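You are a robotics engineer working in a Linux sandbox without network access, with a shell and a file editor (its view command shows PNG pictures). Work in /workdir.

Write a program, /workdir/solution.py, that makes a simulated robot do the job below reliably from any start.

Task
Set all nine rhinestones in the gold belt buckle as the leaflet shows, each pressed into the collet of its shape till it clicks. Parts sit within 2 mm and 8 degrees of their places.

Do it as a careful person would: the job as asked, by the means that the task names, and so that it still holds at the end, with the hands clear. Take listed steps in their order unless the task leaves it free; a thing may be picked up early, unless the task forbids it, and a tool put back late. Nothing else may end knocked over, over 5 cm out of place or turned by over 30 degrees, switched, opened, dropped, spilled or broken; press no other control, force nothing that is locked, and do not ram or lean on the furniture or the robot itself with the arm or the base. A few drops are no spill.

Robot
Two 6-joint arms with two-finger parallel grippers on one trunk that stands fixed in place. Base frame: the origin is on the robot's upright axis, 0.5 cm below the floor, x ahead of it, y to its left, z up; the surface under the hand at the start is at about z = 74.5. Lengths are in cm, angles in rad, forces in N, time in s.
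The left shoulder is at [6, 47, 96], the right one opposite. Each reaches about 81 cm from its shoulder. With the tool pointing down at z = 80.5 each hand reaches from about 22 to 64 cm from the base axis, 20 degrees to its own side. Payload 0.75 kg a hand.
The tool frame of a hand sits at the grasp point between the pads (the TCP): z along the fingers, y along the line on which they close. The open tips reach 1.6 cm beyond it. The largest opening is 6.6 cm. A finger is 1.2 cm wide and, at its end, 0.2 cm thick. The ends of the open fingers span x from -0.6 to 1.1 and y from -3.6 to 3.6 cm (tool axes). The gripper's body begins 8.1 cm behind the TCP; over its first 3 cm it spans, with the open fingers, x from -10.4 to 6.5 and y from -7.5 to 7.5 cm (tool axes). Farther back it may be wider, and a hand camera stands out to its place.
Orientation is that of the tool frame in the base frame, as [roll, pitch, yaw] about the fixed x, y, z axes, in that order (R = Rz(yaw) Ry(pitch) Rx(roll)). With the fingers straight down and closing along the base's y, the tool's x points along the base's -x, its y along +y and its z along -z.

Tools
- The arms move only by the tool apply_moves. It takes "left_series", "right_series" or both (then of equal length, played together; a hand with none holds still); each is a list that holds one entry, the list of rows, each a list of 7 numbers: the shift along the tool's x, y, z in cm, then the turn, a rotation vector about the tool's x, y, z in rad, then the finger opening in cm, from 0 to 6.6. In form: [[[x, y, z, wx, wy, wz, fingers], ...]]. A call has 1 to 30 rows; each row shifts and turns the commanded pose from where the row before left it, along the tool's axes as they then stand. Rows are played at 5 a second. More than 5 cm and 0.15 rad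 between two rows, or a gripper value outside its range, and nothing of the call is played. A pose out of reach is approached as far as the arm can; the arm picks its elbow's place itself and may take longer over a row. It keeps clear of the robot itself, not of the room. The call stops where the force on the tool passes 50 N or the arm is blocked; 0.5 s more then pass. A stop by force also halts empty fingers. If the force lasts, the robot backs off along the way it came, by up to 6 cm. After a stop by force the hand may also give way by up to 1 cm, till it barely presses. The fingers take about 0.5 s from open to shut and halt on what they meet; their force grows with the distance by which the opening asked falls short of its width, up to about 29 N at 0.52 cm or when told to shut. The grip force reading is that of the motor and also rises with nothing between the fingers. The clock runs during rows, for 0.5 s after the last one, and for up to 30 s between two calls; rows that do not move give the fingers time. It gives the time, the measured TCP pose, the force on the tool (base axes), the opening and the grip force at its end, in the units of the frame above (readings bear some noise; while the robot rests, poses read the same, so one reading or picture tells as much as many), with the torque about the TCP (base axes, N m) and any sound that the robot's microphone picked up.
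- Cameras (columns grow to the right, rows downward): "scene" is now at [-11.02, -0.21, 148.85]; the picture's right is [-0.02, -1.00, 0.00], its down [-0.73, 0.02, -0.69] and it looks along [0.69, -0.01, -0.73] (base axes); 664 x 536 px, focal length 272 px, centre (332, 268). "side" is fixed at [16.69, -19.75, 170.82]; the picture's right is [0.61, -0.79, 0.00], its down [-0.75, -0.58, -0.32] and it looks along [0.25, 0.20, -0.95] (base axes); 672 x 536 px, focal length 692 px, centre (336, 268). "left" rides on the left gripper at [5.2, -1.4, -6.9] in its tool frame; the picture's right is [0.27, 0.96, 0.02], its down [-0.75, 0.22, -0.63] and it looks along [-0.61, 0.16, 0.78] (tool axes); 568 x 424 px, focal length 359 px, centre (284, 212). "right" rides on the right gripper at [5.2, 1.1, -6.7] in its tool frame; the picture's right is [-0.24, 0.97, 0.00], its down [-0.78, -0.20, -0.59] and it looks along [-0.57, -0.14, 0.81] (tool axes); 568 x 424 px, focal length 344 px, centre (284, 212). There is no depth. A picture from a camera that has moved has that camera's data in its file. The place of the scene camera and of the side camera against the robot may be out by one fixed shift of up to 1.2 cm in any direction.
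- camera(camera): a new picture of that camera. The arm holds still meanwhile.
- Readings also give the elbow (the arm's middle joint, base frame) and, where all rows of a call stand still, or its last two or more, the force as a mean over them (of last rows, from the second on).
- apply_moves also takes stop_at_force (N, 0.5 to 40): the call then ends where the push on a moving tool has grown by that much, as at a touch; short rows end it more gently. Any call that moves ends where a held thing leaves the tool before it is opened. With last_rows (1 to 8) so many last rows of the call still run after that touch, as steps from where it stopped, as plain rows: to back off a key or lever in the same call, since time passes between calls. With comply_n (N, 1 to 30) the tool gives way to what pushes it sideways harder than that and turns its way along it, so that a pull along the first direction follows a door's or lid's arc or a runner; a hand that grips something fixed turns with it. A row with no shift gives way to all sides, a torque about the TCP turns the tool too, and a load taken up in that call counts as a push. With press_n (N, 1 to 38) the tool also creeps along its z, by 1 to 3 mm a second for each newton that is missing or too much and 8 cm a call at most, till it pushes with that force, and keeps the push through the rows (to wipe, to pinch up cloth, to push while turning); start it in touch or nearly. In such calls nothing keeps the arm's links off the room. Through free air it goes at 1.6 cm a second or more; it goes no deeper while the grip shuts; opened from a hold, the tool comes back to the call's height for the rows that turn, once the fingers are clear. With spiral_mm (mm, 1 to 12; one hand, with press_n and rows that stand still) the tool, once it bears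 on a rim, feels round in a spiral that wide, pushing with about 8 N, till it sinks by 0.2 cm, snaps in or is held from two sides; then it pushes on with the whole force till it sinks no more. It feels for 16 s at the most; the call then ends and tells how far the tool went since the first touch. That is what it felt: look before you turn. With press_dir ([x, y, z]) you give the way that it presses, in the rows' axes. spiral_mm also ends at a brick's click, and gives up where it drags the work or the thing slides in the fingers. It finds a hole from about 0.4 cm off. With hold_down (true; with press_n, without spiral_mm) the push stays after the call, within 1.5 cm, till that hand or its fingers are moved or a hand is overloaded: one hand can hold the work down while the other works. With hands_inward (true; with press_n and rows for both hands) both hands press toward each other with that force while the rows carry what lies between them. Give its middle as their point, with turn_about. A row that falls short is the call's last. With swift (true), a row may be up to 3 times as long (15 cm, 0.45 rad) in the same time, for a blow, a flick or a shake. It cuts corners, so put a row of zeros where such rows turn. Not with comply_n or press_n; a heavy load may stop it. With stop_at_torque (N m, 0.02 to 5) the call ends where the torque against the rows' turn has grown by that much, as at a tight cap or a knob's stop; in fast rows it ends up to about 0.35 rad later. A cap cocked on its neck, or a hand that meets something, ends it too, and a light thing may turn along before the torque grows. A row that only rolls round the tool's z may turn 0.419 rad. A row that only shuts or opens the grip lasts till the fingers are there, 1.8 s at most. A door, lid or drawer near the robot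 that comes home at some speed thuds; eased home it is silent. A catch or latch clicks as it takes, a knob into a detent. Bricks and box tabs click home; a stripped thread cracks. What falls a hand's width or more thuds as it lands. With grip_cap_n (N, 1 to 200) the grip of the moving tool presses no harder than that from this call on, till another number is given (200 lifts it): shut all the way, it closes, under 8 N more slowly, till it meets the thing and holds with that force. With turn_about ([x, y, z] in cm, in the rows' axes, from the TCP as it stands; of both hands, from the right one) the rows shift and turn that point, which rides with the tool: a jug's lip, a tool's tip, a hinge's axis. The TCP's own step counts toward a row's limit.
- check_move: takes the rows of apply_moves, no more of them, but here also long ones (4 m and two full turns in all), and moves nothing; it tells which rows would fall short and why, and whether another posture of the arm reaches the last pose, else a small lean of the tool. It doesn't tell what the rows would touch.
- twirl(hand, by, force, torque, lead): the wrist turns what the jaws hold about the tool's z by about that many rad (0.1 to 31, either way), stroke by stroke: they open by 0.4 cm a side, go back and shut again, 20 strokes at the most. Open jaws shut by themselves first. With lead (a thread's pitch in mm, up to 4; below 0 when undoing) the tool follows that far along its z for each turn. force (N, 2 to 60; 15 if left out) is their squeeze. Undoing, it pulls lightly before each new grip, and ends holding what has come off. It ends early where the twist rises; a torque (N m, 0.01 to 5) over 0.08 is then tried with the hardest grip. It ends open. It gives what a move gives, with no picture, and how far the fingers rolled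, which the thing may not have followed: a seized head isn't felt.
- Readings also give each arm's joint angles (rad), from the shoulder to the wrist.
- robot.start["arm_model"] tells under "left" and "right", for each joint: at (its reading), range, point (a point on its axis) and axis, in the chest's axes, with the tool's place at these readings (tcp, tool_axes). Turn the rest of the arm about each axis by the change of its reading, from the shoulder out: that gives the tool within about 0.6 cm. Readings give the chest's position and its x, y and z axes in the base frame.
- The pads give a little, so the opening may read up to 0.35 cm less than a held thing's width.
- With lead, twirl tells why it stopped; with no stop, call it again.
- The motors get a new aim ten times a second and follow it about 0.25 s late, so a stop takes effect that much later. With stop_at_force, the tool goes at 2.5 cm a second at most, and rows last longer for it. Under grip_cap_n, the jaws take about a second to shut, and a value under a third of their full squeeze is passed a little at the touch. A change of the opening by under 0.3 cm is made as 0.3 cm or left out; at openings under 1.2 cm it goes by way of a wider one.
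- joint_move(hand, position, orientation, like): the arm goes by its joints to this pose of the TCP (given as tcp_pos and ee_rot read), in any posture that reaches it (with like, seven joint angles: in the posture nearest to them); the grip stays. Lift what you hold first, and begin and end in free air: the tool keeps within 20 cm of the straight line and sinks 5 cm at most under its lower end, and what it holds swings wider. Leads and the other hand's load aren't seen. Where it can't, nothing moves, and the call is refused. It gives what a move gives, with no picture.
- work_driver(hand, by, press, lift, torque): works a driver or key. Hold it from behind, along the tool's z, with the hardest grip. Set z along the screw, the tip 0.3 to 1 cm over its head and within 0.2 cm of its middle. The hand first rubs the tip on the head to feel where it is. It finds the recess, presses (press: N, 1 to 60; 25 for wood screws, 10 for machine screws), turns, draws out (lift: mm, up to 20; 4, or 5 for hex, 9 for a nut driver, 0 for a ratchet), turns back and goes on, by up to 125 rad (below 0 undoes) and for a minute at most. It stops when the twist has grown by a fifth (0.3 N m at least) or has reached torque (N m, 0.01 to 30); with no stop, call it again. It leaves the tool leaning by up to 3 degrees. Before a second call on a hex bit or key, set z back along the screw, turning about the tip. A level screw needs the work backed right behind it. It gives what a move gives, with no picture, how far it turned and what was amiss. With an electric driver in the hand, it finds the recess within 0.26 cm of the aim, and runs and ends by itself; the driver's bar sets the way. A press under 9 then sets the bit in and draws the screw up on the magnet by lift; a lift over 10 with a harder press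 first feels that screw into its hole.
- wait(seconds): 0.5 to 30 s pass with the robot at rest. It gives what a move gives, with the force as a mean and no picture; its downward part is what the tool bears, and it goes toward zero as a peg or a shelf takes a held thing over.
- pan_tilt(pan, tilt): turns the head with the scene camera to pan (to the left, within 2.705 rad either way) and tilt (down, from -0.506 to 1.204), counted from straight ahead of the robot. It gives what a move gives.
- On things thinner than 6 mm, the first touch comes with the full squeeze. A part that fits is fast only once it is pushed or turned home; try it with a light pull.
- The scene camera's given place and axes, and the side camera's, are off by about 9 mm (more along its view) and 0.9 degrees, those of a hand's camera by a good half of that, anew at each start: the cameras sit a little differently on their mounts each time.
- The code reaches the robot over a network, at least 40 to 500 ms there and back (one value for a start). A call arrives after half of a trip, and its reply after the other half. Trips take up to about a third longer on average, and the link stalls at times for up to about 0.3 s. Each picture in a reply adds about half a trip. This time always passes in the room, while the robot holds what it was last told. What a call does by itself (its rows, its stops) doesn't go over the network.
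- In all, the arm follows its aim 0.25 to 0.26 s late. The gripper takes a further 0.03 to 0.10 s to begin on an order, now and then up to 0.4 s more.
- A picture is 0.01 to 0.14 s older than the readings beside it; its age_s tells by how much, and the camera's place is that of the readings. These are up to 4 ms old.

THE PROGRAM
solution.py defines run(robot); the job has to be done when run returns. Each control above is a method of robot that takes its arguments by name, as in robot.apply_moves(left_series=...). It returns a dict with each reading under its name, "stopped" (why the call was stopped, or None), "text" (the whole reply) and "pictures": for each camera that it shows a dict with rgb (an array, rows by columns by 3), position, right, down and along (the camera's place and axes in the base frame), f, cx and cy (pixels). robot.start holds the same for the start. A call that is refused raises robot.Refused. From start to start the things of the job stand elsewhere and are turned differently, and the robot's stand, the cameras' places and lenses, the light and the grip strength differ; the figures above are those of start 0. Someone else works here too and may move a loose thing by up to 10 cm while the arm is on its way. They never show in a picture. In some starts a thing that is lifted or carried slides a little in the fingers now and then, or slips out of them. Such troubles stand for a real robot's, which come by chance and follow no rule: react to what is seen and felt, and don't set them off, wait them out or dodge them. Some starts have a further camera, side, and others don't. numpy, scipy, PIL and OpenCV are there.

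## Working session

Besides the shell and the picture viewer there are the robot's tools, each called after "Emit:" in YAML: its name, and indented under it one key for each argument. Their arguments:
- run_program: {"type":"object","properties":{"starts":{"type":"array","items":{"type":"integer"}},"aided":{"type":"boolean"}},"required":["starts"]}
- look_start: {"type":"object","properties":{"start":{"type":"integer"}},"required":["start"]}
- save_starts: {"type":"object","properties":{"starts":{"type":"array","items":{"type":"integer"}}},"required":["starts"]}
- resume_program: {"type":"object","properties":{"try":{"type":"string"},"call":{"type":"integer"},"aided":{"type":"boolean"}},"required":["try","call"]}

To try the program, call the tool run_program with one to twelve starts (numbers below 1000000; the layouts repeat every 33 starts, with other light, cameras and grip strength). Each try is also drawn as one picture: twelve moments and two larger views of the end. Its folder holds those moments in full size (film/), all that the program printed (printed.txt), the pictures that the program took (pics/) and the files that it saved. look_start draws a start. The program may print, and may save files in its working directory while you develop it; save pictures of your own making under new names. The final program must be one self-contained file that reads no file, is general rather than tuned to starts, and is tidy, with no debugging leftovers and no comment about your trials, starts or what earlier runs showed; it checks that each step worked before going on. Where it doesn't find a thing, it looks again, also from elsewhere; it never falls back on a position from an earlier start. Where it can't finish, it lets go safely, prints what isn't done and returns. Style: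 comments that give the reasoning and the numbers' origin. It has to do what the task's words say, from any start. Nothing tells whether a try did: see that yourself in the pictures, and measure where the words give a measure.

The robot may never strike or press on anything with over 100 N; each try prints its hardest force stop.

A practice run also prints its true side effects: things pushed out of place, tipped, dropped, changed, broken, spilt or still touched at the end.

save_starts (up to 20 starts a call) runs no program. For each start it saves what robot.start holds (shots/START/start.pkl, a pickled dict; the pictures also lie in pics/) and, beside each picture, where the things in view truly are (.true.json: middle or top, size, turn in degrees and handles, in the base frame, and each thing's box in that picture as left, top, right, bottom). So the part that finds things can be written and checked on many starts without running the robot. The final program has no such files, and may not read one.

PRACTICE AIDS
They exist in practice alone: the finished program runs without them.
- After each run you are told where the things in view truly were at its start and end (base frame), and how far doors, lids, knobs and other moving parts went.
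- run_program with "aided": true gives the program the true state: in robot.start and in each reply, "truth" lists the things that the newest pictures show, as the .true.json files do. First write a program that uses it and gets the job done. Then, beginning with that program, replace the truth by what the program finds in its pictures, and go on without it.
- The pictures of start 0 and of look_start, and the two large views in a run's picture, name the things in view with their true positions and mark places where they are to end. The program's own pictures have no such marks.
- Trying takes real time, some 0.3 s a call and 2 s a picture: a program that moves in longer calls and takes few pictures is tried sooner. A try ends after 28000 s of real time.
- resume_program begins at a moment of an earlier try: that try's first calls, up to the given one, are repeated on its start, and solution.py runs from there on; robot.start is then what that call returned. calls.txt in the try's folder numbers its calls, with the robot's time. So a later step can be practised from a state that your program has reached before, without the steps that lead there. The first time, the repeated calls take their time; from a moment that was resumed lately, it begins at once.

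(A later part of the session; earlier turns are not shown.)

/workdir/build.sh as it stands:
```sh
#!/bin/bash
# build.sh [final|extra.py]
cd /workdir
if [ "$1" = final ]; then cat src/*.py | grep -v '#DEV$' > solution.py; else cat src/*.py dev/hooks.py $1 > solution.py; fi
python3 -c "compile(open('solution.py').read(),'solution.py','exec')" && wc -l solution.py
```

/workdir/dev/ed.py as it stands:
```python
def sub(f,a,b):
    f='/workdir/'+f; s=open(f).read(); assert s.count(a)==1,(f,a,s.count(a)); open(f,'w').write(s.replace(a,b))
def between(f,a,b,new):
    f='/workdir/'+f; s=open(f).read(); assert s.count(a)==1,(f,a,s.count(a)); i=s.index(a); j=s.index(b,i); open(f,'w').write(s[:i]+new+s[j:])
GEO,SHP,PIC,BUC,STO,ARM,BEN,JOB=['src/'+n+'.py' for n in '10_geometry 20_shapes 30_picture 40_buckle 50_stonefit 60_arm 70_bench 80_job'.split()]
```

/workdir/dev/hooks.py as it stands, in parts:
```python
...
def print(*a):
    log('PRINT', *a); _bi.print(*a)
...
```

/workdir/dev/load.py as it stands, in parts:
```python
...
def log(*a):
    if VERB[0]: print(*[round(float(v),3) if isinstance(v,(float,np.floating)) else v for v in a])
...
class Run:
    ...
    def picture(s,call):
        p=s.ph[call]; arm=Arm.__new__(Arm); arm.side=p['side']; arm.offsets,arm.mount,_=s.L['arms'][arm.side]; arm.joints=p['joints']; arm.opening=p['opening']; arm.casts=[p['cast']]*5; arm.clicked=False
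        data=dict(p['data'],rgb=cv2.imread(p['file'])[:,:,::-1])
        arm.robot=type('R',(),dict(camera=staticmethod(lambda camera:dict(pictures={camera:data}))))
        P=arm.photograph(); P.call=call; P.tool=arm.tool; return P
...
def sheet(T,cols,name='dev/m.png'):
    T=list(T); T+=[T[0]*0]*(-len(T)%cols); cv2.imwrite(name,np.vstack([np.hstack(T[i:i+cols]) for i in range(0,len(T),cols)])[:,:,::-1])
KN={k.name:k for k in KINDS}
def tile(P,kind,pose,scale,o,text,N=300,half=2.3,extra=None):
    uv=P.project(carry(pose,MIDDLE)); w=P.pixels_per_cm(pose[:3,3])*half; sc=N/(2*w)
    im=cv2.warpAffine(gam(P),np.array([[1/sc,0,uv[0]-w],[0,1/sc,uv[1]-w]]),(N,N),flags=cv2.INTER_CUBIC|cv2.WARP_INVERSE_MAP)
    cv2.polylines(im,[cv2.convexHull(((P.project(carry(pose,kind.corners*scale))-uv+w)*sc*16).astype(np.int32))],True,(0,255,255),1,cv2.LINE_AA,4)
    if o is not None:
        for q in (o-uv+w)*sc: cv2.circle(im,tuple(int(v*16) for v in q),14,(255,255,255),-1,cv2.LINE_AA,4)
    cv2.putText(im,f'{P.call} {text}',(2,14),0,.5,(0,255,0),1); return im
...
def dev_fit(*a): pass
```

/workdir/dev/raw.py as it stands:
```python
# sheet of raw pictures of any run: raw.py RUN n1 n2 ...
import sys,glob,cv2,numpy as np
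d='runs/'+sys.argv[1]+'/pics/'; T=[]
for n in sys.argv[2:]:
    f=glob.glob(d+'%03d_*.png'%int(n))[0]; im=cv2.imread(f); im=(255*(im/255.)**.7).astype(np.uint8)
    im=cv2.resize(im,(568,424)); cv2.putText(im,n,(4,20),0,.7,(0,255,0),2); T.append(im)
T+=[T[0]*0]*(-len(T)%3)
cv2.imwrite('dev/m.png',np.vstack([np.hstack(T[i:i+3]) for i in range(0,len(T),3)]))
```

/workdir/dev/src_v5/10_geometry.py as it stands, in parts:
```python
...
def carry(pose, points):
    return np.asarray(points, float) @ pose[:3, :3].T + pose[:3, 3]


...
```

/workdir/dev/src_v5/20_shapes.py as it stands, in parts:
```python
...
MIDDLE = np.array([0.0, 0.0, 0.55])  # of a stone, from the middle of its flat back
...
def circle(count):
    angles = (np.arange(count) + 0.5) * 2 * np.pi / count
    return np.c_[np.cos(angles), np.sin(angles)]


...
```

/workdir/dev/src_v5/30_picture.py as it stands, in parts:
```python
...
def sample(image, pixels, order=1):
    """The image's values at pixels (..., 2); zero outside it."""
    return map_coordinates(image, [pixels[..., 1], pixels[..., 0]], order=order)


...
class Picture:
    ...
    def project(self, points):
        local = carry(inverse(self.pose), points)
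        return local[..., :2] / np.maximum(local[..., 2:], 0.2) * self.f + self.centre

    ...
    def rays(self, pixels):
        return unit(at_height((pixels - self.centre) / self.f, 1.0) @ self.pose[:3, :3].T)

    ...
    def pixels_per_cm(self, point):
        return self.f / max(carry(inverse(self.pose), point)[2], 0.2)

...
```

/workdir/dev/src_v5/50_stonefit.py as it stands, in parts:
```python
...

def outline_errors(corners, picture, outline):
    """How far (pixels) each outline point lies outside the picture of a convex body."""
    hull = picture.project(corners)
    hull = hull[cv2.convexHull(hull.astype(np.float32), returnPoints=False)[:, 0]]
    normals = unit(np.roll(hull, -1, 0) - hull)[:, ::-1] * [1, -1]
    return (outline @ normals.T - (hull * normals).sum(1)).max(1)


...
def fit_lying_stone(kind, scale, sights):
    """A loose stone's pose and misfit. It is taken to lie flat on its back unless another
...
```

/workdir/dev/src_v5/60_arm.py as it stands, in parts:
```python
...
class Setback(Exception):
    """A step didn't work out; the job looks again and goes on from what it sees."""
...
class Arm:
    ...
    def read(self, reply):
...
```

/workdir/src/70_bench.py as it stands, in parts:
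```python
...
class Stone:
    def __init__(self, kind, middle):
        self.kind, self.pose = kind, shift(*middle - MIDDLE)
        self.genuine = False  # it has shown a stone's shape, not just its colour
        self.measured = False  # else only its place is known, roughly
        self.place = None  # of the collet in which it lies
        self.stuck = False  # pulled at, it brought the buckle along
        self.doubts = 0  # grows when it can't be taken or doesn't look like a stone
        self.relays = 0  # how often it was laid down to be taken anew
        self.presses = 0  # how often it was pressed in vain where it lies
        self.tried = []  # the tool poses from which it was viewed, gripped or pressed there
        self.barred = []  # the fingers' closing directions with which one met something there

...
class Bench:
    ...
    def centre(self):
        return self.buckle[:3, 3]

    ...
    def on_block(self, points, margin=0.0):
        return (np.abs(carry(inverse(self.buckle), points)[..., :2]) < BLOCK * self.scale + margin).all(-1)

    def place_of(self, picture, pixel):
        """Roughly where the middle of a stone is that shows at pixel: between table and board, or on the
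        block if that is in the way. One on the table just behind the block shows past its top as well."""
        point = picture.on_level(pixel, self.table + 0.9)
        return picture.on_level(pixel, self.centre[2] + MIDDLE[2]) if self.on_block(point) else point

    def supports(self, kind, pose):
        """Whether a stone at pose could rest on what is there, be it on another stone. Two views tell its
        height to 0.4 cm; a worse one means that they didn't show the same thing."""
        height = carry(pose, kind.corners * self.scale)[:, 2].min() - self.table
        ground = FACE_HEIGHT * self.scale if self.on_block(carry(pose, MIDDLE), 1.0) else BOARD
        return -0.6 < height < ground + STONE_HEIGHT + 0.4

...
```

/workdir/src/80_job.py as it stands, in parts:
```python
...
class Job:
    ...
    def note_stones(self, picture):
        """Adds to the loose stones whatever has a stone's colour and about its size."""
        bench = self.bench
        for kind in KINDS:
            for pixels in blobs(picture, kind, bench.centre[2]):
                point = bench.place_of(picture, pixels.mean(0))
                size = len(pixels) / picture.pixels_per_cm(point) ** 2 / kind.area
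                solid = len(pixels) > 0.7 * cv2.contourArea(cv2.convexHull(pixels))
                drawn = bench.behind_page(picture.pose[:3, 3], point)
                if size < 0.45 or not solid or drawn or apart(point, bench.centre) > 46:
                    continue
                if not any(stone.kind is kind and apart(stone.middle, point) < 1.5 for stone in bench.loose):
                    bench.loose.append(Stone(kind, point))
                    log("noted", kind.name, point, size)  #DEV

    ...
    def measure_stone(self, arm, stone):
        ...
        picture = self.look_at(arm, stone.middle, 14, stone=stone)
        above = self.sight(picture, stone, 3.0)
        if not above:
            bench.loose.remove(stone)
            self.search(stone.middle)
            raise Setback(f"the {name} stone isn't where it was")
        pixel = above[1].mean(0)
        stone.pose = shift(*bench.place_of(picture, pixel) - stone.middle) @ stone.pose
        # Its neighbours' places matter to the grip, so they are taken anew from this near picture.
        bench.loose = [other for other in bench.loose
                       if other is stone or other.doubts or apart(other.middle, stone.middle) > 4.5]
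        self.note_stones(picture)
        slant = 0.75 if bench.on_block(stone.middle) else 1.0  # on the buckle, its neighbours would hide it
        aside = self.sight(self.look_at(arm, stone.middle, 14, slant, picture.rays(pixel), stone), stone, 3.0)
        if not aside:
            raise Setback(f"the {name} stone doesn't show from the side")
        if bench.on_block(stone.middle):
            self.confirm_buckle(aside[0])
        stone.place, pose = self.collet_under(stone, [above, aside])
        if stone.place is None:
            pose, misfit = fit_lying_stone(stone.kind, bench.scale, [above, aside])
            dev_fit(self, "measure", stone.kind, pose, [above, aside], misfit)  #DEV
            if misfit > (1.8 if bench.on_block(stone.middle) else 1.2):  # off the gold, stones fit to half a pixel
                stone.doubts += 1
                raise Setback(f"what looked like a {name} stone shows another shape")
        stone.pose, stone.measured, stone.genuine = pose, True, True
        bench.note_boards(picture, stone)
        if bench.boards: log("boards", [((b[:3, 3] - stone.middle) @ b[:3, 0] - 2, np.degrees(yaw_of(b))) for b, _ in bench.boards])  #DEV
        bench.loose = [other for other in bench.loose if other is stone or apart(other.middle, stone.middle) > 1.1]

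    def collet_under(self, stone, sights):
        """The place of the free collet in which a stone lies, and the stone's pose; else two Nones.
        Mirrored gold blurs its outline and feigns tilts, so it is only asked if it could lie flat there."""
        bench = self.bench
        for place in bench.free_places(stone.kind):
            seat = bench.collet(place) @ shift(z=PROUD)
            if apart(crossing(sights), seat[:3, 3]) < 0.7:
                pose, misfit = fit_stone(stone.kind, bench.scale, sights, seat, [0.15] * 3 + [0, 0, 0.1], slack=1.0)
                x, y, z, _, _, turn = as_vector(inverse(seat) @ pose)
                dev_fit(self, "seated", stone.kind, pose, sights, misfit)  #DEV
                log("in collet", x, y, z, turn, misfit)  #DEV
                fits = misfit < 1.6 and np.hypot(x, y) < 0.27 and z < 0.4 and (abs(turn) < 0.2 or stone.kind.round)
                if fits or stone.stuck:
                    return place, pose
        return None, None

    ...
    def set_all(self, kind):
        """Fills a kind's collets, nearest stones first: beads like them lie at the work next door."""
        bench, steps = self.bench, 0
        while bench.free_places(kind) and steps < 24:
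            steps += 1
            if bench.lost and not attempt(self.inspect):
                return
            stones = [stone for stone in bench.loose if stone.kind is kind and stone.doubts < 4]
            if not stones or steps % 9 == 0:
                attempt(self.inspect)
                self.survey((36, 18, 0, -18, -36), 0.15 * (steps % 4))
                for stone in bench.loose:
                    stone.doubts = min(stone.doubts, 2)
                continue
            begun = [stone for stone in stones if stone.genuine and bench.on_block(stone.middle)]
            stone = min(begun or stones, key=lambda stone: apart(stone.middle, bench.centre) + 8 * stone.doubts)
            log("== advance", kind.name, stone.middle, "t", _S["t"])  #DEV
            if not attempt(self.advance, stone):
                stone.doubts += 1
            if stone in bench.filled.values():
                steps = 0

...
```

Emit:
run_program:
  starts: [33,68,78,81,36,77,99,111]

```text
start 33: the program ran to its end; ended at 416 s after 154 calls; force stops 0; side effects: none; picture: runs/027_start33/film.png
truly, at the start (base frame, cm): 
truly, at the end (base frame, cm): oblong red rhinestone middle [36.3, -8.4, 75.1], turned 170.0 degrees; square green rhinestone middle [60.5, -24.8, 75.1], turned 45.0 degrees; square green rhinestone middle [40.1, -3.0, 75.1], turned -134.0 degrees; pointed purple rhinestone middle [30.2, -32.4, 75.1], turned -163.0 degrees; pointed purple rhinestone middle [32.3, 7.7, 75.1], turned 38.0 degrees; round pink rhinestone middle [40.9, -9.6, 75.1], turned -135.0 degrees; round pink rhinestone middle [56.9, -16.2, 75.1], turned -19.0 degrees; round pink rhinestone middle [35.7, -18.1, 75.1], turned -105.0 degrees; round pink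 rhinestone middle [33.3, -27.6, 75.1], turned -9.0 degrees; faceted pink bead middle [36.0, -51.3, 76.1], turned -73.0 degrees; gold spacer bead middle [40.5, -49.9, 75.8], turned -73.0 degrees; round cream bead middle [37.4, -55.9, 76.0], turned -73.0 degrees; red barrel bead middle [44.9, -48.6, 76.5], turned -73.0 degrees; bead board middle [41.2, -52.2, 74.9], turned -73.0 degrees; gold spacer bead middle [41.8, -54.5, 75.8], turned -73.0 degrees; faceted blue bead middle [46.3, -53.2, 76.1], turned -73.0 degrees
Setback: what looked like a round pink stone shows another shape
Setback: what looked like a round pink stone shows another shape
Setback: the round pink stone isn't where it was
Not done: 1 of the oblong red stones
Not done: 2 of the square green stones
Not done: 2 of the pointed purple stones
Not done: 4 of the round pink stones

start 68: the program ran to its end; ended at 396 s after 148 calls; force stops 0; side effects: none; picture: runs/027_start68/film.png
truly, at the start (base frame, cm): oblong red rhinestone middle [33.7, 21.4, 74.9], turned 145.0 degrees; square green rhinestone middle [34.8, 7.7, 73.9], turned -116.0 degrees; square green rhinestone middle [50.9, -15.7, 73.9], turned -164.0 degrees; pointed purple rhinestone middle [33.6, -2.9, 73.9], turned 86.0 degrees; pointed purple rhinestone middle [29.6, 12.1, 73.9], turned 128.0 degrees; round pink rhinestone middle [27.3, 2.2, 73.9], turned 28.0 degrees; round pink rhinestone middle [53.1, -3.2, 73.9], turned -72.0 degrees; round pink rhinestone middle [38.1, -21.5, 74.9], turned 85.0 degrees; round pink rhinestone middle [24.1, -3.3, 73.9], turned -168.0 degrees; stone board middle [40.3, 17.3, 73.8], turned -108.0 degrees; stone board middle [30.3, -20.3, 73.8], turned -127.0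 degrees; gold belt buckle middle [43.3, 0.2, 76.1], turned -102.0 degrees; faceted pink bead middle [31.9, -36.3, 75.0], turned -72.0 degrees; red barrel bead middle [41.1, -33.4, 75.2], turned -72.0 degrees; gold spacer bead middle [36.5, -34.9, 74.7], turned -72.0 degrees
truly, at the end (base frame, cm): oblong red rhinestone middle [33.7, 21.4, 74.9], turned 145.0 degrees; square green rhinestone middle [34.8, 7.7, 73.9], turned -116.0 degrees; square green rhinestone middle [50.9, -15.7, 73.9], turned -164.0 degrees; pointed purple rhinestone middle [33.6, -2.9, 73.9], turned 86.0 degrees; pointed purple rhinestone middle [29.6, 12.1, 73.9], turned 128.0 degrees; round pink rhinestone middle [27.3, 2.2, 73.9], turned 28.0 degrees; round pink rhinestone middle [53.1, -3.2, 73.9], turned -72.0 degrees; round pink rhinestone middle [38.1, -21.5, 74.9], turned 85.0 degrees; round pink rhinestone middle [24.1, -3.3, 73.9], turned -168.0 degrees; round cream bead middle [33.5, -41.1, 74.9], turned -72.0 degrees; bare gold stem middle [29.0, -56.1, 82.8], turned -102.0 degrees; faceted pink bead middle [31.9, -36.3, 75.0], turned -72.0 degrees; gold spacer bead middle [38.1, -39.6, 74.7], turned -72.0 degrees; gold spacer bead middle [36.5, -34.9, 74.7], turned -72.0 degrees; bead board middle [37.3, -37.2, 73.8], turned -72.0 degrees; faceted blue bead middle [42.6, -38.2, 75.0], turned -72.0 degrees
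Setback: what looked like a round pink stone shows another shape
Setback: what looked like a round pink stone shows another shape
Not done: 1 of the oblong red stones
Not done: 2 of the square green stones
Not done: 2 of the pointed purple stones
Not done: 4 of the round pink stones

start 78: the program ran to its end; ended at 349 s after 138 calls; force stops 0; side effects: none; picture: runs/027_start78/film.png
truly, at the start (base frame, cm): oblong red rhinestone middle [40.2, -0.2, 75.7], turned 103.0 degrees; square green rhinestone middle [26.5, -11.9, 74.8], turned 119.0 degrees; square green rhinestone middle [29.2, -7.1, 74.8], turned -30.0 degrees; pointed purple rhinestone middle [52.5, -18.0, 74.8], turned 124.0 degrees; pointed purple rhinestone middle [35.7, 6.3, 75.7], turned 112.0 degrees; round pink rhinestone middle [27.7, 1.2, 74.8], turned 120.0 degrees; round pink rhinestone middle [48.3, -31.0, 74.8], turned -42.0 degrees; round pink rhinestone middle [23.5, -42.1, 74.8], turned 99.0 degrees; round pink rhinestone middle [29.0, -24.8, 74.8], turned 112.0 degrees; stone board middle [40.9, 2.7, 74.6], turned -92.0 degrees; stone board middle [36.1, -34.4, 74.6], turned -93.0 degrees; gold belt buckle middle [41.1, -17.4, 76.9], turned -101.0 degrees; faceted pink bead middle [32.9, -48.8, 75.9], turned -140.0 degrees; round cream bead middle [28.9, -52.1, 75.8], turned -140.0 degrees; gold spacer bead middle [36.1, -52.6, 75.6], turned -140.0 degrees; bead board middle [34.1, -54.3, 74.6], turned -140.0 degrees
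truly, at the end (base frame, cm): oblong red rhinestone middle [40.2, -0.2, 75.7], turned 103.0 degrees; square green rhinestone middle [26.5, -11.9, 74.8], turned 119.0 degrees; square green rhinestone middle [29.2, -7.1, 74.8], turned -30.0 degrees; pointed purple rhinestone middle [52.5, -18.0, 74.8], turned 124.0 degrees; pointed purple rhinestone middle [35.7, 6.3, 75.7], turned 112.0 degrees; round pink rhinestone middle [27.7, 1.2, 74.8], turned 120.0 degrees; round pink rhinestone middle [48.3, -31.0, 74.8], turned -42.0 degrees; round pink rhinestone middle [23.5, -42.1, 74.8], turned 99.0 degrees; round pink rhinestone middle [29.0, -24.8, 74.8], turned 112.0 degrees; faceted pink bead middle [32.9, -48.8, 75.9], turned -140.0 degrees; round cream bead middle [28.9, -52.1, 75.8], turned -140.0 degrees; gold spacer bead middle [36.1, -52.6, 75.6], turned -140.0 degrees; stone board middle [36.1, -34.4, 74.6], turned -93.0 degrees; gold spacer bead middle [32.1, -55.9, 75.6], turned -140.0 degrees; bead board middle [34.1, -54.3, 74.6], turned -140.0 degrees; red barrel bead middle [39.3, -56.4, 76.1], turned -140.0 degrees
Setback: the round pink stone doesn't show from the side
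Setback: the round pink stone isn't where it was
Not done: 1 of the oblong red stones
Not done: 2 of the square green stones
Not done: 2 of the pointed purple stones
Not done: 4 of the round pink stones

start 81: the program ran to its end; ended at 351 s after 127 calls; force stops 0; side effects: none; picture: runs/027_start81/film.png
truly, at the start (base frame, cm): oblong red rhinestone middle [35.6, -3.1, 75.3], turned -35.0 degrees; square green rhinestone middle [30.0, -22.6, 75.3], turned 152.0 degrees; square green rhinestone middle [34.2, 12.1, 75.3], turned 162.0 degrees; pointed purple rhinestone middle [37.0, -20.0, 75.3], turned 39.0 degrees; pointed purple rhinestone middle [33.2, -9.0, 75.3], turned -7.0 degrees; round pink rhinestone middle [68.5, 16.2, 75.3], turned 12.0 degrees; round pink rhinestone middle [51.8, 1.9, 75.3], turned 11.0 degrees; round pink rhinestone middle [42.9, -22.4, 75.3], turned -161.0 degrees; round pink rhinestone middle [55.5, -27.0, 75.3], turned 88.0 degrees; stone board middle [49.6, -33.6, 75.3], turned -103.0 degrees; stone board middle [46.8, 8.9, 75.3], turned -88.0 degrees; faceted pink bead middle [49.1, -47.7, 76.5], turned -134.0 degrees; round cream bead middle [45.5, -51.5, 76.4], turned -134.0 degrees; gold belt buckle middle [49.5, -10.0, 77.6], turned -88.0 degrees; gold spacer bead middle [52.7, -51.2, 76.2], turned -134.0 degrees; bead board middle [50.9, -53.0, 75.2], turned -134.0 degrees
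truly, at the end (base frame, cm): oblong red rhinestone middle [35.6, -3.1, 75.3], turned -35.0 degrees; square green rhinestone middle [30.0, -22.6, 75.3], turned 152.0 degrees; square green rhinestone middle [34.2, 12.1, 75.3], turned 162.0 degrees; pointed purple rhinestone middle [37.0, -20.0, 75.3], turned 39.0 degrees; pointed purple rhinestone middle [33.2, -9.0, 75.3], turned -7.0 degrees; round pink rhinestone middle [68.5, 16.2, 75.3], turned 12.0 degrees; round pink rhinestone middle [51.8, 1.9, 75.3], turned 11.0 degrees; round pink rhinestone middle [42.9, -22.4, 75.3], turned -161.0 degrees; round pink rhinestone middle [55.5, -27.0, 75.3], turned 88.0 degrees; round cream bead middle [45.5, -51.5, 76.4], turned -134.0 degrees; faceted pink bead middle [49.1, -47.7, 76.5], turned -134.0 degrees; stone board middle [49.6, -33.6, 75.3], turned -103.0 degrees; gold spacer bead middle [49.1, -54.9, 76.2], turned -134.0 degrees; gold spacer bead middle [52.7, -51.2, 76.2], turned -134.0 degrees; bead board middle [50.9, -53.0, 75.2], turned -134.0 degrees; cream pearl stud middle [55.5, 51.1, 77.0], turned -85.0 degrees
Setback: the round pink stone isn't where it was
Not done: 1 of the oblong red stones
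Not done: 2 of the square green stones
Not done: 2 of the pointed purple stones
Not done: 4 of the round pink stones

start 36: the program ran to its end; ended at 366 s after 137 calls; force stops 0; side effects: none; picture: runs/027_start36/film.png
truly, at the start (base frame, cm): oblong red rhinestone middle [39.9, 11.7, 73.8], turned -74.0 degrees; square green rhinestone middle [62.7, -21.3, 73.8], turned -163.0 degrees; square green rhinestone middle [37.5, -6.1, 73.8], turned -159.0 degrees; pointed purple rhinestone middle [60.1, 0.5, 73.8], turned -18.0 degrees; pointed purple rhinestone middle [41.5, 6.2, 73.8], turned 17.0 degrees; round pink rhinestone middle [37.4, 0.2, 73.8], turned 1.0 degrees; round pink rhinestone middle [53.5, -12.9, 74.9], turned -164.0 degrees; round pink rhinestone middle [44.7, -26.2, 73.8], turned -158.0 degrees; round pink rhinestone middle [31.2, -5.6, 73.8], turned -30.0 degrees; gold belt buckle middle [50.3, 2.1, 75.9], turned -84.0 degrees; stone board middle [55.0, -15.0, 73.7], turned -84.0 degrees; stone board middle [50.7, 19.9, 73.7], turned -95.0 degrees; faceted pink bead middle [43.8, -38.7, 74.9], turned -130.0 degrees; round cream bead middle [40.5, -42.5, 74.8], turned -130.0 degrees; gold spacer bead middle [47.5, -41.8, 74.6], turned -130.0 degrees; bead board middle [45.9, -43.7, 73.7], turned -130.0 degrees
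truly, at the end (base frame, cm): oblong red rhinestone middle [39.9, 11.7, 73.8], turned -74.0 degrees; square green rhinestone middle [62.7, -21.3, 73.8], turned -163.0 degrees; square green rhinestone middle [34.2, 0.2, 73.8], turned -170.0 degrees; pointed purple rhinestone middle [60.1, 0.5, 73.8], turned -18.0 degrees; pointed purple rhinestone middle [41.5, 6.2, 73.8], turned 17.0 degrees; round pink rhinestone middle [37.4, 0.2, 73.8], turned 1.0 degrees; round pink rhinestone middle [53.5, -12.9, 74.9], turned -164.0 degrees; round pink rhinestone middle [44.7, -26.2, 73.8], turned -158.0 degrees; round pink rhinestone middle [31.2, -5.6, 73.8], turned -30.0 degrees; round cream bead middle [40.5, -42.5, 74.8], turned -130.0 degrees; faceted pink bead middle [43.8, -38.7, 74.9], turned -130.0 degrees; gold spacer bead middle [44.2, -45.6, 74.6], turned -130.0 degrees; gold spacer bead middle [47.5, -41.8, 74.6], turned -130.0 degrees; bead board middle [45.9, -43.7, 73.7], turned -130.0 degrees; faceted blue bead middle [47.9, -48.7, 74.9], turned -130.0 degrees; red barrel bead middle [51.2, -44.9, 75.2], turned -130.0 degrees
Setback: what looked like a round pink stone shows another shape
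Setback: the round pink stone doesn't show from the side
Setback: what looked like a round pink stone shows another shape
Setback: the round pink stone doesn't show from the side
Not done: 1 of the oblong red stones
Not done: 2 of the square green stones
Not done: 2 of the pointed purple stones
Not done: 4 of the round pink stones

start 77: the program ran to its end; ended at 329 s after 119 calls; force stops 0; side effects: none; picture: runs/027_start77/film.png
truly, at the start (base frame, cm): oblong red rhinestone middle [27.3, -9.2, 74.8], turned 176.0 degrees; square green rhinestone middle [41.4, -27.8, 75.7], turned 168.0 degrees; square green rhinestone middle [32.2, -12.8, 74.8], turned 73.0 degrees; pointed purple rhinestone middle [29.6, -17.9, 74.8], turned -177.0 degrees; pointed purple rhinestone middle [26.4, 1.3, 74.8], turned 141.0 degrees; round pink rhinestone middle [26.8, -4.2, 74.8], turned -70.0 degrees; round pink rhinestone middle [33.8, -16.7, 74.8], turned 135.0 degrees; round pink rhinestone middle [51.5, -27.0, 74.8], turned 105.0 degrees; round pink rhinestone middle [44.6, -20.0, 74.8], turned 100.0 degrees; stone board middle [41.6, -29.5, 74.7], turned -82.0 degrees; stone board middle [38.8, 10.6, 74.7], turned -84.0 degrees; faceted pink bead middle [43.2, -49.6, 76.0], turned -113.0 degrees; gold belt buckle middle [42.6, -8.1, 76.9], turned -84.0 degrees; gold spacer bead middle [47.8, -51.6, 75.6], turned -113.0 degrees; round cream bead middle [41.2, -54.4, 75.9], turned -113.0 degrees; red barrel bead middle [52.4, -53.5, 76.2], turned -113.0 degrees
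truly, at the end (base frame, cm): oblong red rhinestone middle [27.3, -9.2, 74.8], turned 176.0 degrees; square green rhinestone middle [41.4, -27.8, 75.7], turned 168.0 degrees; square green rhinestone middle [32.2, -12.8, 74.8], turned 73.0 degrees; pointed purple rhinestone middle [29.6, -17.9, 74.8], turned -177.0 degrees; pointed purple rhinestone middle [26.4, 1.3, 74.8], turned 141.0 degrees; round pink rhinestone middle [26.8, -4.2, 74.8], turned -70.0 degrees; round pink rhinestone middle [33.8, -16.7, 74.8], turned 135.0 degrees; round pink rhinestone middle [51.5, -27.0, 74.8], turned 105.0 degrees; round pink rhinestone middle [44.6, -20.0, 74.8], turned 100.0 degrees; cream pearl stud middle [40.5, 52.8, 76.4], turned -139.0 degrees; pink crystal stud middle [43.6, 49.2, 76.5], turned -139.0 degrees; faceted pink bead middle [43.2, -49.6, 76.0], turned -113.0 degrees; cream pearl stud middle [46.7, 45.6, 76.4], turned -139.0 degrees; round cream bead middle [41.2, -54.4, 75.9], turned -113.0 degrees; stone board middle [41.6, -29.5, 74.7], turned -82.0 degrees; gold spacer bead middle [47.8, -51.6, 75.6], turned -113.0 degrees
Setback: there is no view of the place
Setback: what looked like a round pink stone shows another shape
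Setback: the round pink stone isn't where it was
Not done: 1 of the oblong red stones
Not done: 2 of the square green stones
Not done: 2 of the pointed purple stones
Not done: 4 of the round pink stones

start 99: the program ran to its end; ended at 398 s after 146 calls; force stops 0; side effects: none; picture: runs/027_start99/film.png
truly, at the start (base frame, cm): 
truly, at the end (base frame, cm): oblong red rhinestone middle [36.3, -8.4, 75.1], turned 170.0 degrees; square green rhinestone middle [60.5, -24.8, 75.1], turned 45.0 degrees; square green rhinestone middle [40.1, -3.0, 75.1], turned -134.0 degrees; pointed purple rhinestone middle [27.0, -37.2, 75.1], turned -164.0 degrees; pointed purple rhinestone middle [32.3, 7.7, 75.1], turned 38.0 degrees; round pink rhinestone middle [40.9, -9.6, 75.1], turned -135.0 degrees; round pink rhinestone middle [56.9, -16.2, 75.1], turned -19.0 degrees; round pink rhinestone middle [35.7, -18.1, 75.1], turned -105.0 degrees; round pink rhinestone middle [33.3, -27.6, 75.1], turned -9.0 degrees; faceted pink bead middle [36.0, -51.3, 76.1], turned -73.0 degrees; gold spacer bead middle [40.5, -49.9, 75.8], turned -73.0 degrees; round cream bead middle [37.4, -55.9, 76.0], turned -73.0 degrees; red barrel bead middle [44.9, -48.6, 76.5], turned -73.0 degrees; bead board middle [41.2, -52.2, 74.9], turned -73.0 degrees; gold spacer bead middle [41.8, -54.5, 75.8], turned -73.0 degrees; faceted blue bead middle [46.3, -53.2, 76.1], turned -73.0 degrees
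Not done: 1 of the oblong red stones
Not done: 2 of the square green stones
Not done: 2 of the pointed purple stones
Not done: 4 of the round pink stones

start 111: the program ran to its end; ended at 310 s after 113 calls; force stops 0; side effects: none; picture: runs/027_start111/film.png
truly, at the start (base frame, cm): oblong red rhinestone middle [40.2, -0.2, 75.7], turned 103.0 degrees; square green rhinestone middle [26.5, -11.9, 74.8], turned 119.0 degrees; square green rhinestone middle [29.2, -7.1, 74.8], turned -30.0 degrees; pointed purple rhinestone middle [52.5, -18.0, 74.8], turned 124.0 degrees; pointed purple rhinestone middle [35.7, 6.3, 75.7], turned 112.0 degrees; round pink rhinestone middle [27.7, 1.2, 74.8], turned 120.0 degrees; round pink rhinestone middle [48.3, -31.0, 74.8], turned -42.0 degrees; round pink rhinestone middle [23.5, -42.1, 74.8], turned 99.0 degrees; round pink rhinestone middle [29.0, -24.8, 74.8], turned 112.0 degrees; stone board middle [40.9, 2.7, 74.6], turned -92.0 degrees; gold belt buckle middle [41.1, -17.4, 76.9], turned -101.0 degrees; stone board middle [36.1, -34.4, 74.6], turned -93.0 degrees; faceted pink bead middle [32.9, -48.8, 75.9], turned -140.0 degrees; gold spacer bead middle [36.1, -52.6, 75.6], turned -140.0 degrees; red barrel bead middle [39.3, -56.4, 76.1], turned -140.0 degrees; round cream bead middle [28.9, -52.1, 75.8], turned -140.0 degrees
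truly, at the end (base frame, cm): oblong red rhinestone middle [40.2, -0.2, 75.7], turned 103.0 degrees; square green rhinestone middle [26.5, -11.9, 74.8], turned 119.0 degrees; square green rhinestone middle [29.2, -7.1, 74.8], turned -30.0 degrees; pointed purple rhinestone middle [52.5, -18.0, 74.8], turned 124.0 degrees; pointed purple rhinestone middle [35.7, 6.3, 75.7], turned 112.0 degrees; round pink rhinestone middle [27.7, 1.2, 74.8], turned 120.0 degrees; round pink rhinestone middle [48.3, -31.0, 74.8], turned -42.0 degrees; round pink rhinestone middle [23.5, -42.1, 74.8], turned 99.0 degrees; round pink rhinestone middle [29.0, -24.8, 74.8], turned 112.0 degrees; faceted pink bead middle [32.9, -48.8, 75.9], turned -140.0 degrees; round cream bead middle [28.9, -52.1, 75.8], turned -140.0 degrees; gold spacer bead middle [36.1, -52.6, 75.6], turned -140.0 degrees; stone board middle [36.1, -34.4, 74.6], turned -93.0 degrees; gold spacer bead middle [32.1, -55.9, 75.6], turned -140.0 degrees; bead board middle [34.1, -54.3, 74.6], turned -140.0 degrees; red barrel bead middle [39.3, -56.4, 76.1], turned -140.0 degrees
Setback: the round pink stone isn't where it was
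Not done: 1 of the oblong red stones
Not done: 2 of the square green stones
Not done: 2 of the pointed purple stones
Not done: 4 of the round pink stones
```

```bash
cd /workdir && for s in 33 68 78 81 36 77 99 111; do echo "--- $s"; grep -E "== look|PRINT S|\] measure" runs/027_start$s/log.txt | sed -e 's/round pink//' -e 's/Setback: the//' | awk '/== look/{printf "\n%s ",$0;next}{$1="";printf "%s",$0}' | cut -c1-150 | awk '{print}' | grep -E "PRINT|\] (3[1-9]|4[0-9])\.|misfit (0\.[5-9]|[1-3])"; done
```

```text
--- 33
[95] == look  [ 35.819 -51.378  75.362] 40.583  measure [ 35.74 -51.25 76.41] tilt 0.0 misfit 1.444 PRINT Setback: what looked like a stone shows anot
[101] == look  [ 35.736 -51.081  75.362] 40.331  measure [ 35.95 -51.13 76.47] tilt 0.0 misfit 1.007
[105] == look  [ 35.948 -51.129  76.407] 40.306  measure [ 35.71 -51.11 76.46] tilt 0.0 misfit 1.302 PRINT Setback: what looked like a stone shows ano
[109] == look  [ 35.611 -51.372  75.362] 40.646  measure [ 35.88 -51.32 76.48] tilt 0.0 misfit 1.176
[113] == look  [ 45.044 -48.708  75.362] 35.9  PRINT stone isn't where it was
[117] == look oblong red [ 44.171 -48.613  75.362] 35.916  measure oblong red [ 45.36 -48.24 76.25] tilt 104.4 misfit 0.57
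[121] == look oblong red [ 45.331 -48.186  76.262] 35.349  measure oblong red [ 44.71 -48.5 76.13] tilt 98.5 misfit 0.819
[126] == look oblong red [ 44.661 -48.47   76.139] 35.71  measure oblong red [ 44.72 -48.45 75.99] tilt 91.5 misfit 0.783
[131] == look oblong red [ 44.755 -48.494  75.993] 35.722  measure oblong red [ 44.18 -48.33 77.7 ] tilt 86.3 misfit 0.763
--- 68
[93] == look  [ 32.792 -36.548  74.061] 38.655  measure [ 32.56 -35.87 75.27] tilt 0.0 misfit 1.449 PRINT Setback: what looked like a stone shows anot
[97] == look  [ 32.401 -35.72   74.061] 37.971  measure [ 32.53 -35.8 75.4 ] tilt 0.0 misfit 1.07
[101] == look  [ 32.528 -35.798  75.338] 38.01  measure [ 32.49 -36.08 75.47] tilt 0.0 misfit 1.459 PRINT Setback: what looked like a stone shows anot
[105] == look  [ 32.437 -36.203  74.061] 38.423  measure [ 32.28 -35.86 75.45] tilt 0.0 misfit 0.859
[109] == look oblong red [ 41.65  -33.68   74.061] 34.345  measure oblong red [ 41.65 -32.12 75.66] tilt 57.2 misfit 0.747
[114] == look oblong red [ 41.705 -32.111  75.625] 32.775  measure oblong red [ 41.58 -33.01 75.15] tilt 94.0 misfit 0.72
[118] == look oblong red [ 41.629 -32.978  75.153] 33.644  measure oblong red [ 41.53 -32.96 75.06] tilt 98.5 misfit 0.652
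[122] == look oblong red [ 41.552 -33.014  75.07 ] 33.685  measure oblong red [ 42.21 -33.27 75.47] tilt 100.5 misfit 0.654
--- 78
[91] == look oblong red [ 38.699 -56.603  74.992] 39.29  measure oblong red [ 39.07 -56.41 75.61] tilt 100.4 misfit 0.745
[97] == look oblong red [ 39.014 -56.423  75.624] 39.093  measure oblong red [ 38.92 -56.55 75.46] tilt 79.8 misfit 0.831
[101] == look oblong red [ 38.981 -56.542  75.454] 39.214  measure oblong red [ 39.16 -56.25 76. ] tilt 95.3 misfit 0.694
[105] == look oblong red [ 39.215 -56.273  76.002] 38.934  measure oblong red [ 38.76 -56.3 75.76] tilt 91.2 misfit 0.712
[109] == look  [ 32.773 -48.704  74.992] 32.383  PRINT stone doesn't show from the side
[113] == look  [ 32.393 -49.041  74.992] 32.806  PRINT stone isn't where it was
--- 81
[87] == look  [ 49.588 -47.857  75.506] 37.633  PRINT stone isn't where it was
[106] == look  [68.446 16.243 75.506] 32.544  measure [68.67 15.91 75.23] tilt 0.0 misfit 0.15
[112] == look  [68.674 15.909 75.174] 32.407  measure [68.68 15.95 75.23] tilt 0.0 misfit 0.283
[116] == look  [68.679 15.949 75.167] 32.442  measure [68.67 15.89 75.22] tilt 0.0 misfit 0.166
[120] == look  [68.674 15.894 75.164] 32.394  measure [68.64 15.92 75.25] tilt 0.0 misfit 0.196
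--- 36
[92] == look  [ 43.19  -38.947  73.925] 41.518  measure [ 43.42 -38.56 75.3 ] tilt 0.0 misfit 1.245 PRINT Setback: what looked like a stone shows anot
[97] == look  [ 43.263 -38.263  73.925] 40.832  PRINT stone doesn't show from the side
[101] == look  [ 43.729 -38.889  73.925] 41.376  measure [ 43.4 -38.47 75.19] tilt 0.0 misfit 1.08
[105] == look  [ 43.403 -38.471  75.127] 41.014  measure [ 43.55 -38.78 75.34] tilt 0.0 misfit 1.315 PRINT Setback: what looked like a stone shows ano
[129] == look  [39.047 12.092 73.925] 14.873  PRINT stone doesn't show from the side
--- 77
 PRINT re is no view of the place
[90] == look  [ 43.827 -49.881  74.963] 41.808  measure [ 44.12 -49.71 76.21] tilt 0.0 misfit 1.291 PRINT Setback: what looked like a stone shows anot
[96] == look  [ 44.186 -49.757  74.963] 41.689  PRINT stone isn't where it was
--- 99
[91] == look  [ 35.921 -51.319  75.357] 40.516  measure [ 35.94 -51.25 76.4 ] tilt 0.0 misfit 1.114
[97] == look  [ 35.939 -51.254  76.341] 40.449  measure [ 35.92 -51.12 76.51] tilt 0.0 misfit 0.921
[101] == look  [ 35.919 -51.115  76.45 ] 40.324  measure [ 35.91 -51.3 76.53] tilt 0.0 misfit 1.192
[105] == look  [ 35.907 -51.301  76.473] 40.503  measure [ 35.93 -51.25 76.51] tilt 0.0 misfit 1.127
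[109] == look oblong red [ 43.919 -49.481  75.357] 36.835  measure oblong red [ 44.83 -48.28 76.11] tilt 82.5 misfit 0.772
[113] == look oblong red [ 44.767 -48.273  76.103] 35.525  measure oblong red [ 45.25 -49.22 76.58] tilt 105.7 misfit 0.762
[117] == look oblong red [ 45.211 -49.263  76.601] 36.458  measure oblong red [ 44.88 -48.76 76.57] tilt 95.5 misfit 0.481
[121] == look oblong red [ 44.903 -48.701  76.578] 35.933  measure oblong red [ 45.23 -48.03 76.37] tilt 100.2 misfit 0.906
--- 111
[89] == look  [ 32.829 -48.581  74.994] 32.238  PRINT stone isn't where it was
```

```bash
cd /workdir && cat > dev/t32.py <<'E'
exec(open('dev/load.py').read())
T=[]
for d in sorted(glob.glob('runs/027_*')):
    R=Run(d[5:])
    for f in R.fits:
        m=carry(f['pose'],MIDDLE)
        if f['tag']=='measure' and m[1]-R.buckle[1,3]<-30:
            for c,o in f['sights']: T.append(tile(R.picture(c),KN[f['kind']],f['pose'],R.scale,o,f"s{d[14:]} {f['misfit']:.2f}",N=170,half=1.6))
sheet(T,10)
E
rm -f dev/m.png; python3 dev/t32.py
```

```text
(no output)
```

View /workdir/dev/m.png

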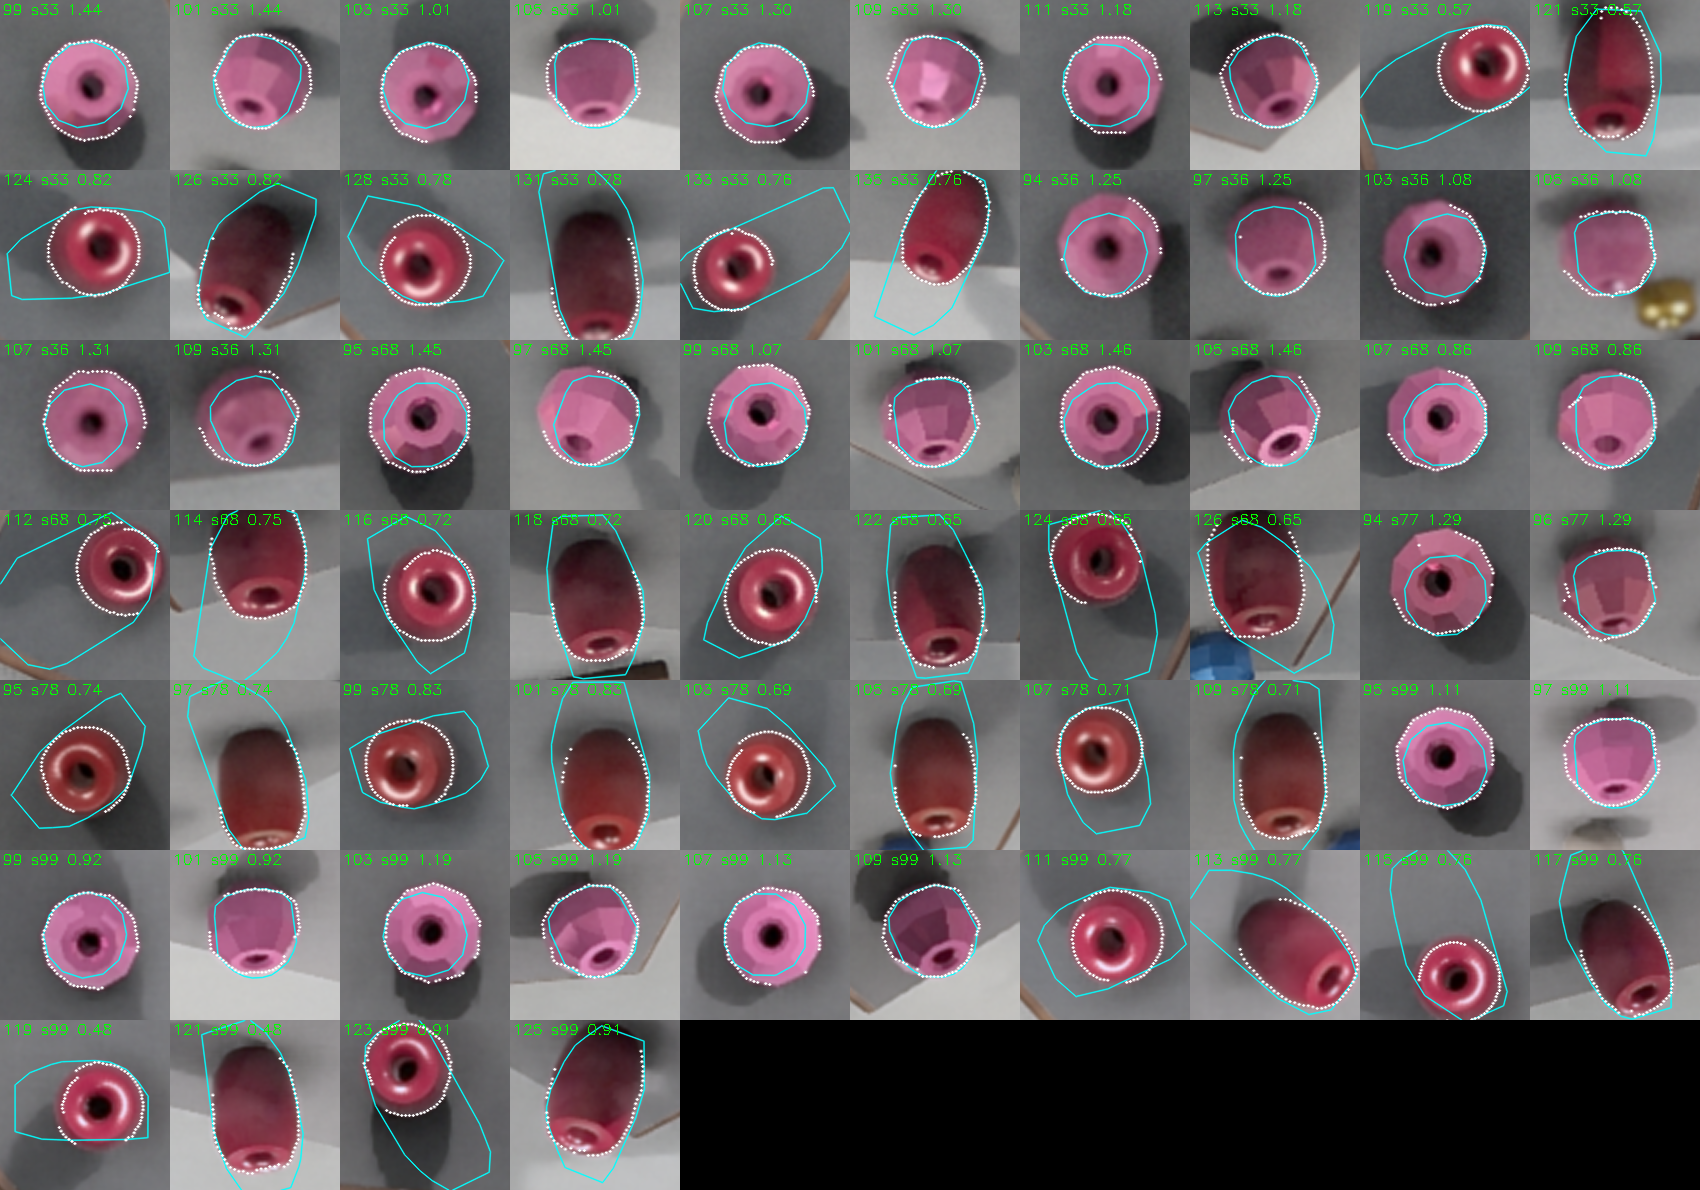

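```bash
cd /workdir && cat > dev/t33.py <<'E'
exec(open('dev/load.py').read())
def hole(picture,pixel,scale):
    value=cv2.GaussianBlur(picture.value,(0,0),0.05*scale)
    middles=pixel+scale*np.concatenate([r*circle(24) for r in np.arange(0,0.45,0.06)])
    rings=sample(value,middles[:,None]+0.4*scale*circle(16)).min(1)
    return (sample(value,middles)/(rings+1)).min()
rows=[]
for d in sorted(glob.glob('runs/0[12][0-9]_*')):
    if int(d[5:8])<16 or not os.path.exists(d+'/log.pkl'): continue
    try: R=Run(d[5:])
    except Exception as e: continue
    B=Bench(R.buckle,np.eye(4)); B.scale=R.scale
    for f in R.fits:
        if f['tag']!='measure': continue
        k=KN[f['kind']]; m=carry(f['pose'],MIDDLE); c,o=f['sights'][0]
        if c not in R.ph: continue
        P=R.picture(c); pt=B.place_of(P,o.mean(0))
        area=cv2.contourArea(cv2.convexHull(o.astype(np.float32)))/cv2.contourArea(cv2.convexHull(P.project(carry(f['pose'],k.corners*R.scale)).astype(np.float32)))
        low=carry(f['pose'],k.corners*B.scale)[:,2].min()-B.table
        bead=m[1]-B.centre[1]<-31.9 and (d[5:8]=='027' or low>.8)
        rows.append((d[5:],c,k.name,bool(bead),bool(B.on_block(m)),float(hole(P,o.mean(0),P.pixels_per_cm(pt))),float(area),float(f['misfit']),float(np.degrees(np.arccos(-P.rays(o.mean(0))[2])))))
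pickle.dump(rows,open('/tmp/rows.pkl','wb'))
for name,sel in (('beads',[r for r in rows if r[3]]),('stones',[r for r in rows if not r[3]])):
    print(name,len(sel))
    for j,n in ((5,'hole'),(6,'area'),(8,'slant')): print('  ',n,np.percentile([r[j] for r in sel],[0,1,5,50,95,99,100]))
for r in sorted([r for r in rows if not r[3]],key=lambda r:r[5])[:8]+sorted([r for r in rows if r[3]],key=lambda r:-r[5])[:4]: print([round(x,2) if isinstance(x,float) else x for x in r])
print('bead areas',np.sort([r[6] for r in rows if r[3]]).round(2))
print('stone areas',np.sort([r[6] for r in rows if not r[3] and not r[4] and abs(r[6]-1)>.13]).round(2))
E
time python3 dev/t33.py
```

```text
beads 37
   hole [0.019 0.02  0.026 0.105 0.23  0.279 0.299]
   area [0.325 0.34  0.38  1.195 1.583 1.644 1.646]
   slant [ 1.272  2.412  4.488  8.367 11.578 12.016 12.103]
stones 1031
   hole [0.696 0.763 0.91  1.038 1.226 1.296 1.672]
   area [ 0.235  0.604  0.88   0.988  1.023  1.057 25.102]
   slant [ 0.941  1.676  3.19   7.435 11.657 17.487 29.215]
['016_start8', 194, 'square green', False, True, 0.7, 0.48, 0.33, 1.26]
['020_start17', 451, 'round pink', False, True, 0.71, 18.04, 2.87, 4.34]
['016_start16', 311, 'pointed purple', False, True, 0.71, 0.94, 0.42, 7.15]
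['016_start8', 736, 'round pink', False, True, 0.72, 0.64, 0.45, 3.05]
['016_start8', 538, 'round pink', False, True, 0.73, 0.38, 0.41, 1.94]
['016_start16', 383, 'pointed purple', False, True, 0.73, 0.92, 0.32, 7.46]
['016_start8', 279, 'pointed purple', False, True, 0.74, 0.64, 0.36, 1.59]
['016_start7', 210, 'square green', False, True, 0.74, 0.46, 0.2, 6.63]
['027_start78', 99, 'oblong red', True, False, 0.3, 0.63, 0.83, 10.57]
['027_start99', 111, 'oblong red', True, False, 0.24, 0.6, 0.77, 10.05]
['027_start33', 133, 'oblong red', True, False, 0.23, 0.38, 0.76, 8.25]
['027_start78', 107, 'oblong red', True, False, 0.22, 0.61, 0.71, 9.29]
bead areas [0.32 0.37 0.38 0.41 0.43 0.47 0.52 0.54 0.56 0.57 0.58 0.58 0.6  0.61 0.63 0.63 1.15 1.16 1.19 1.2  1.22 1.27 1.31 1.33 1.35 1.36 1.37 1.39 1.41 1.42 1.46 1.47 1.52 1.56 1.57 1.64 1.65]
stone areas [0.53 0.79 0.84 0.84 0.84 0.85 0.86 0.86 0.86 0.87]
real	0m23.612s
user	0m18.698s
sys	0m1.066s
```

```bash
cd /workdir && cat > /tmp/e2.py <<'E'
exec(open('dev/ed.py').read())
sub(STO,'''def outline_errors(corners, picture, outline):''','''def has_hole(picture, pixel, pixels_per_cm):
    """Whether the thing round pixel is drilled, as the beads of the work next door are. From above, a
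    bore is at most 0.3 as bright as all that is 0.4 cm round it; a stone's darkest facet 0.7 at least."""
    value = cv2.GaussianBlur(picture.value, (0, 0), 0.05 * pixels_per_cm)
    middles = pixel + pixels_per_cm * np.concatenate([radius * circle(24) for radius in np.arange(0, 0.45, 0.06)])
    rings = sample(value, middles[:, None] + 0.4 * pixels_per_cm * circle(16))
    return (sample(value, middles) < 0.5 * rings.min(1)).any()


def hull_area(pixels):
    return cv2.contourArea(cv2.convexHull(pixels.astype(np.float32)))


def outline_errors(corners, picture, outline):''')
sub(JOB,'''0.7 * cv2.contourArea(cv2.convexHull(pixels))''','''0.7 * hull_area(pixels)''')
sub(BEN,'''        self.genuine = False  # it has shown a stone's shape, not just its colour
''','''        self.genuine = False  # it has shown a stone's shape, not just its colour
        self.bead = False  # it has shown a hole, so it is to be left alone
''')
sub(JOB,'''        # Its neighbours' places matter to the grip''','''        if has_hole(picture, pixel, picture.pixels_per_cm(stone.middle)) and not bench.on_block(stone.middle):
            stone.bead = True
            raise Setback(f"what looked like a {name} stone is a bead")
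        # Its neighbours' places matter to the grip''')
between(JOB,'''            pose, misfit = fit_lying_stone(stone.kind, bench.scale, [above, aside])''','''        stone.pose, stone.measured, stone.genuine = pose, True, True''','''            pose = self.lying_pose(stone, [above, aside])
''')
sub(JOB,'''    def collet_under(self, stone, sights):''','''    def lying_pose(self, stone, sights):
        """The pose of a stone that isn't in a collet, if its outlines are a stone's and agree."""
        bench, kind, (picture, outline) = self.bench, stone.kind, sights[0]
        pose, misfit = fit_lying_stone(kind, bench.scale, sights)
        dev_fit(self, "measure", kind, pose, sights, misfit)  #DEV
        # From above a stone fills 0.8 to 1.06 of its fitted shape; a bead under 0.65 or over 1.15.
        fill = hull_area(outline) / hull_area(picture.project(carry(pose, kind.corners * bench.scale)))
        if bench.on_block(stone.middle):  # mirrored gold blurs it; elsewhere stones fit to half a pixel
            fits = misfit < 1.8
        else:
            fits = misfit < 1.2 and (stone.genuine or 0.7 < fill < 1.11)
        if not fits or not bench.supports(kind, pose):
            stone.doubts += 1
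            raise Setback(f"what looked like a {kind.name} stone shows another shape")
        return pose

    def collet_under(self, stone, sights):''')
sub(JOB,'''if stone.kind is kind and stone.doubts < 4]''','''if stone.kind is kind and stone.doubts < 4 and not stone.bead]''')
E
python3 /tmp/e2.py && ./build.sh && grep -c "" runs/025_*/printed.txt && grep -H Setback runs/025_start{34,35,38,40,44,45,47,48,50,51,70}/printed.txt | cut -c10-140
```

```text
1830 solution.py
runs/025_start33/printed.txt:14
runs/025_start34/printed.txt:0
runs/025_start35/printed.txt:1
runs/025_start38/printed.txt:0
runs/025_start40/printed.txt:2
runs/025_start44/printed.txt:0
runs/025_start45/printed.txt:1
runs/025_start47/printed.txt:0
runs/025_start48/printed.txt:1
runs/025_start50/printed.txt:1
runs/025_start51/printed.txt:2
runs/025_start70/printed.txt:2
start35/printed.txt:Setback: the round pink stone doesn't show from the side
start40/printed.txt:Setback: the pointed purple stone doesn't show from the side
start40/printed.txt:Setback: the pointed purple stone isn't where it was
start45/printed.txt:Setback: the round pink stone doesn't show from the side
start48/printed.txt:Setback: there is no view of the place
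start50/printed.txt:Setback: the oblong red stone isn't where it was
start51/printed.txt:Setback: there is no view of the place
start51/printed.txt:Setback: the square green stone isn't where it was
start70/printed.txt:Setback: the pointed purple stone doesn't show from the side
start70/printed.txt:Setback: a finger met something beside the stone
```

```bash
cd /workdir && rm -f dev/m*.png; python3 dev/raw.py 025_start33 939 942 947 958 960 967 976 987 1008
```

```text
(no output)
```

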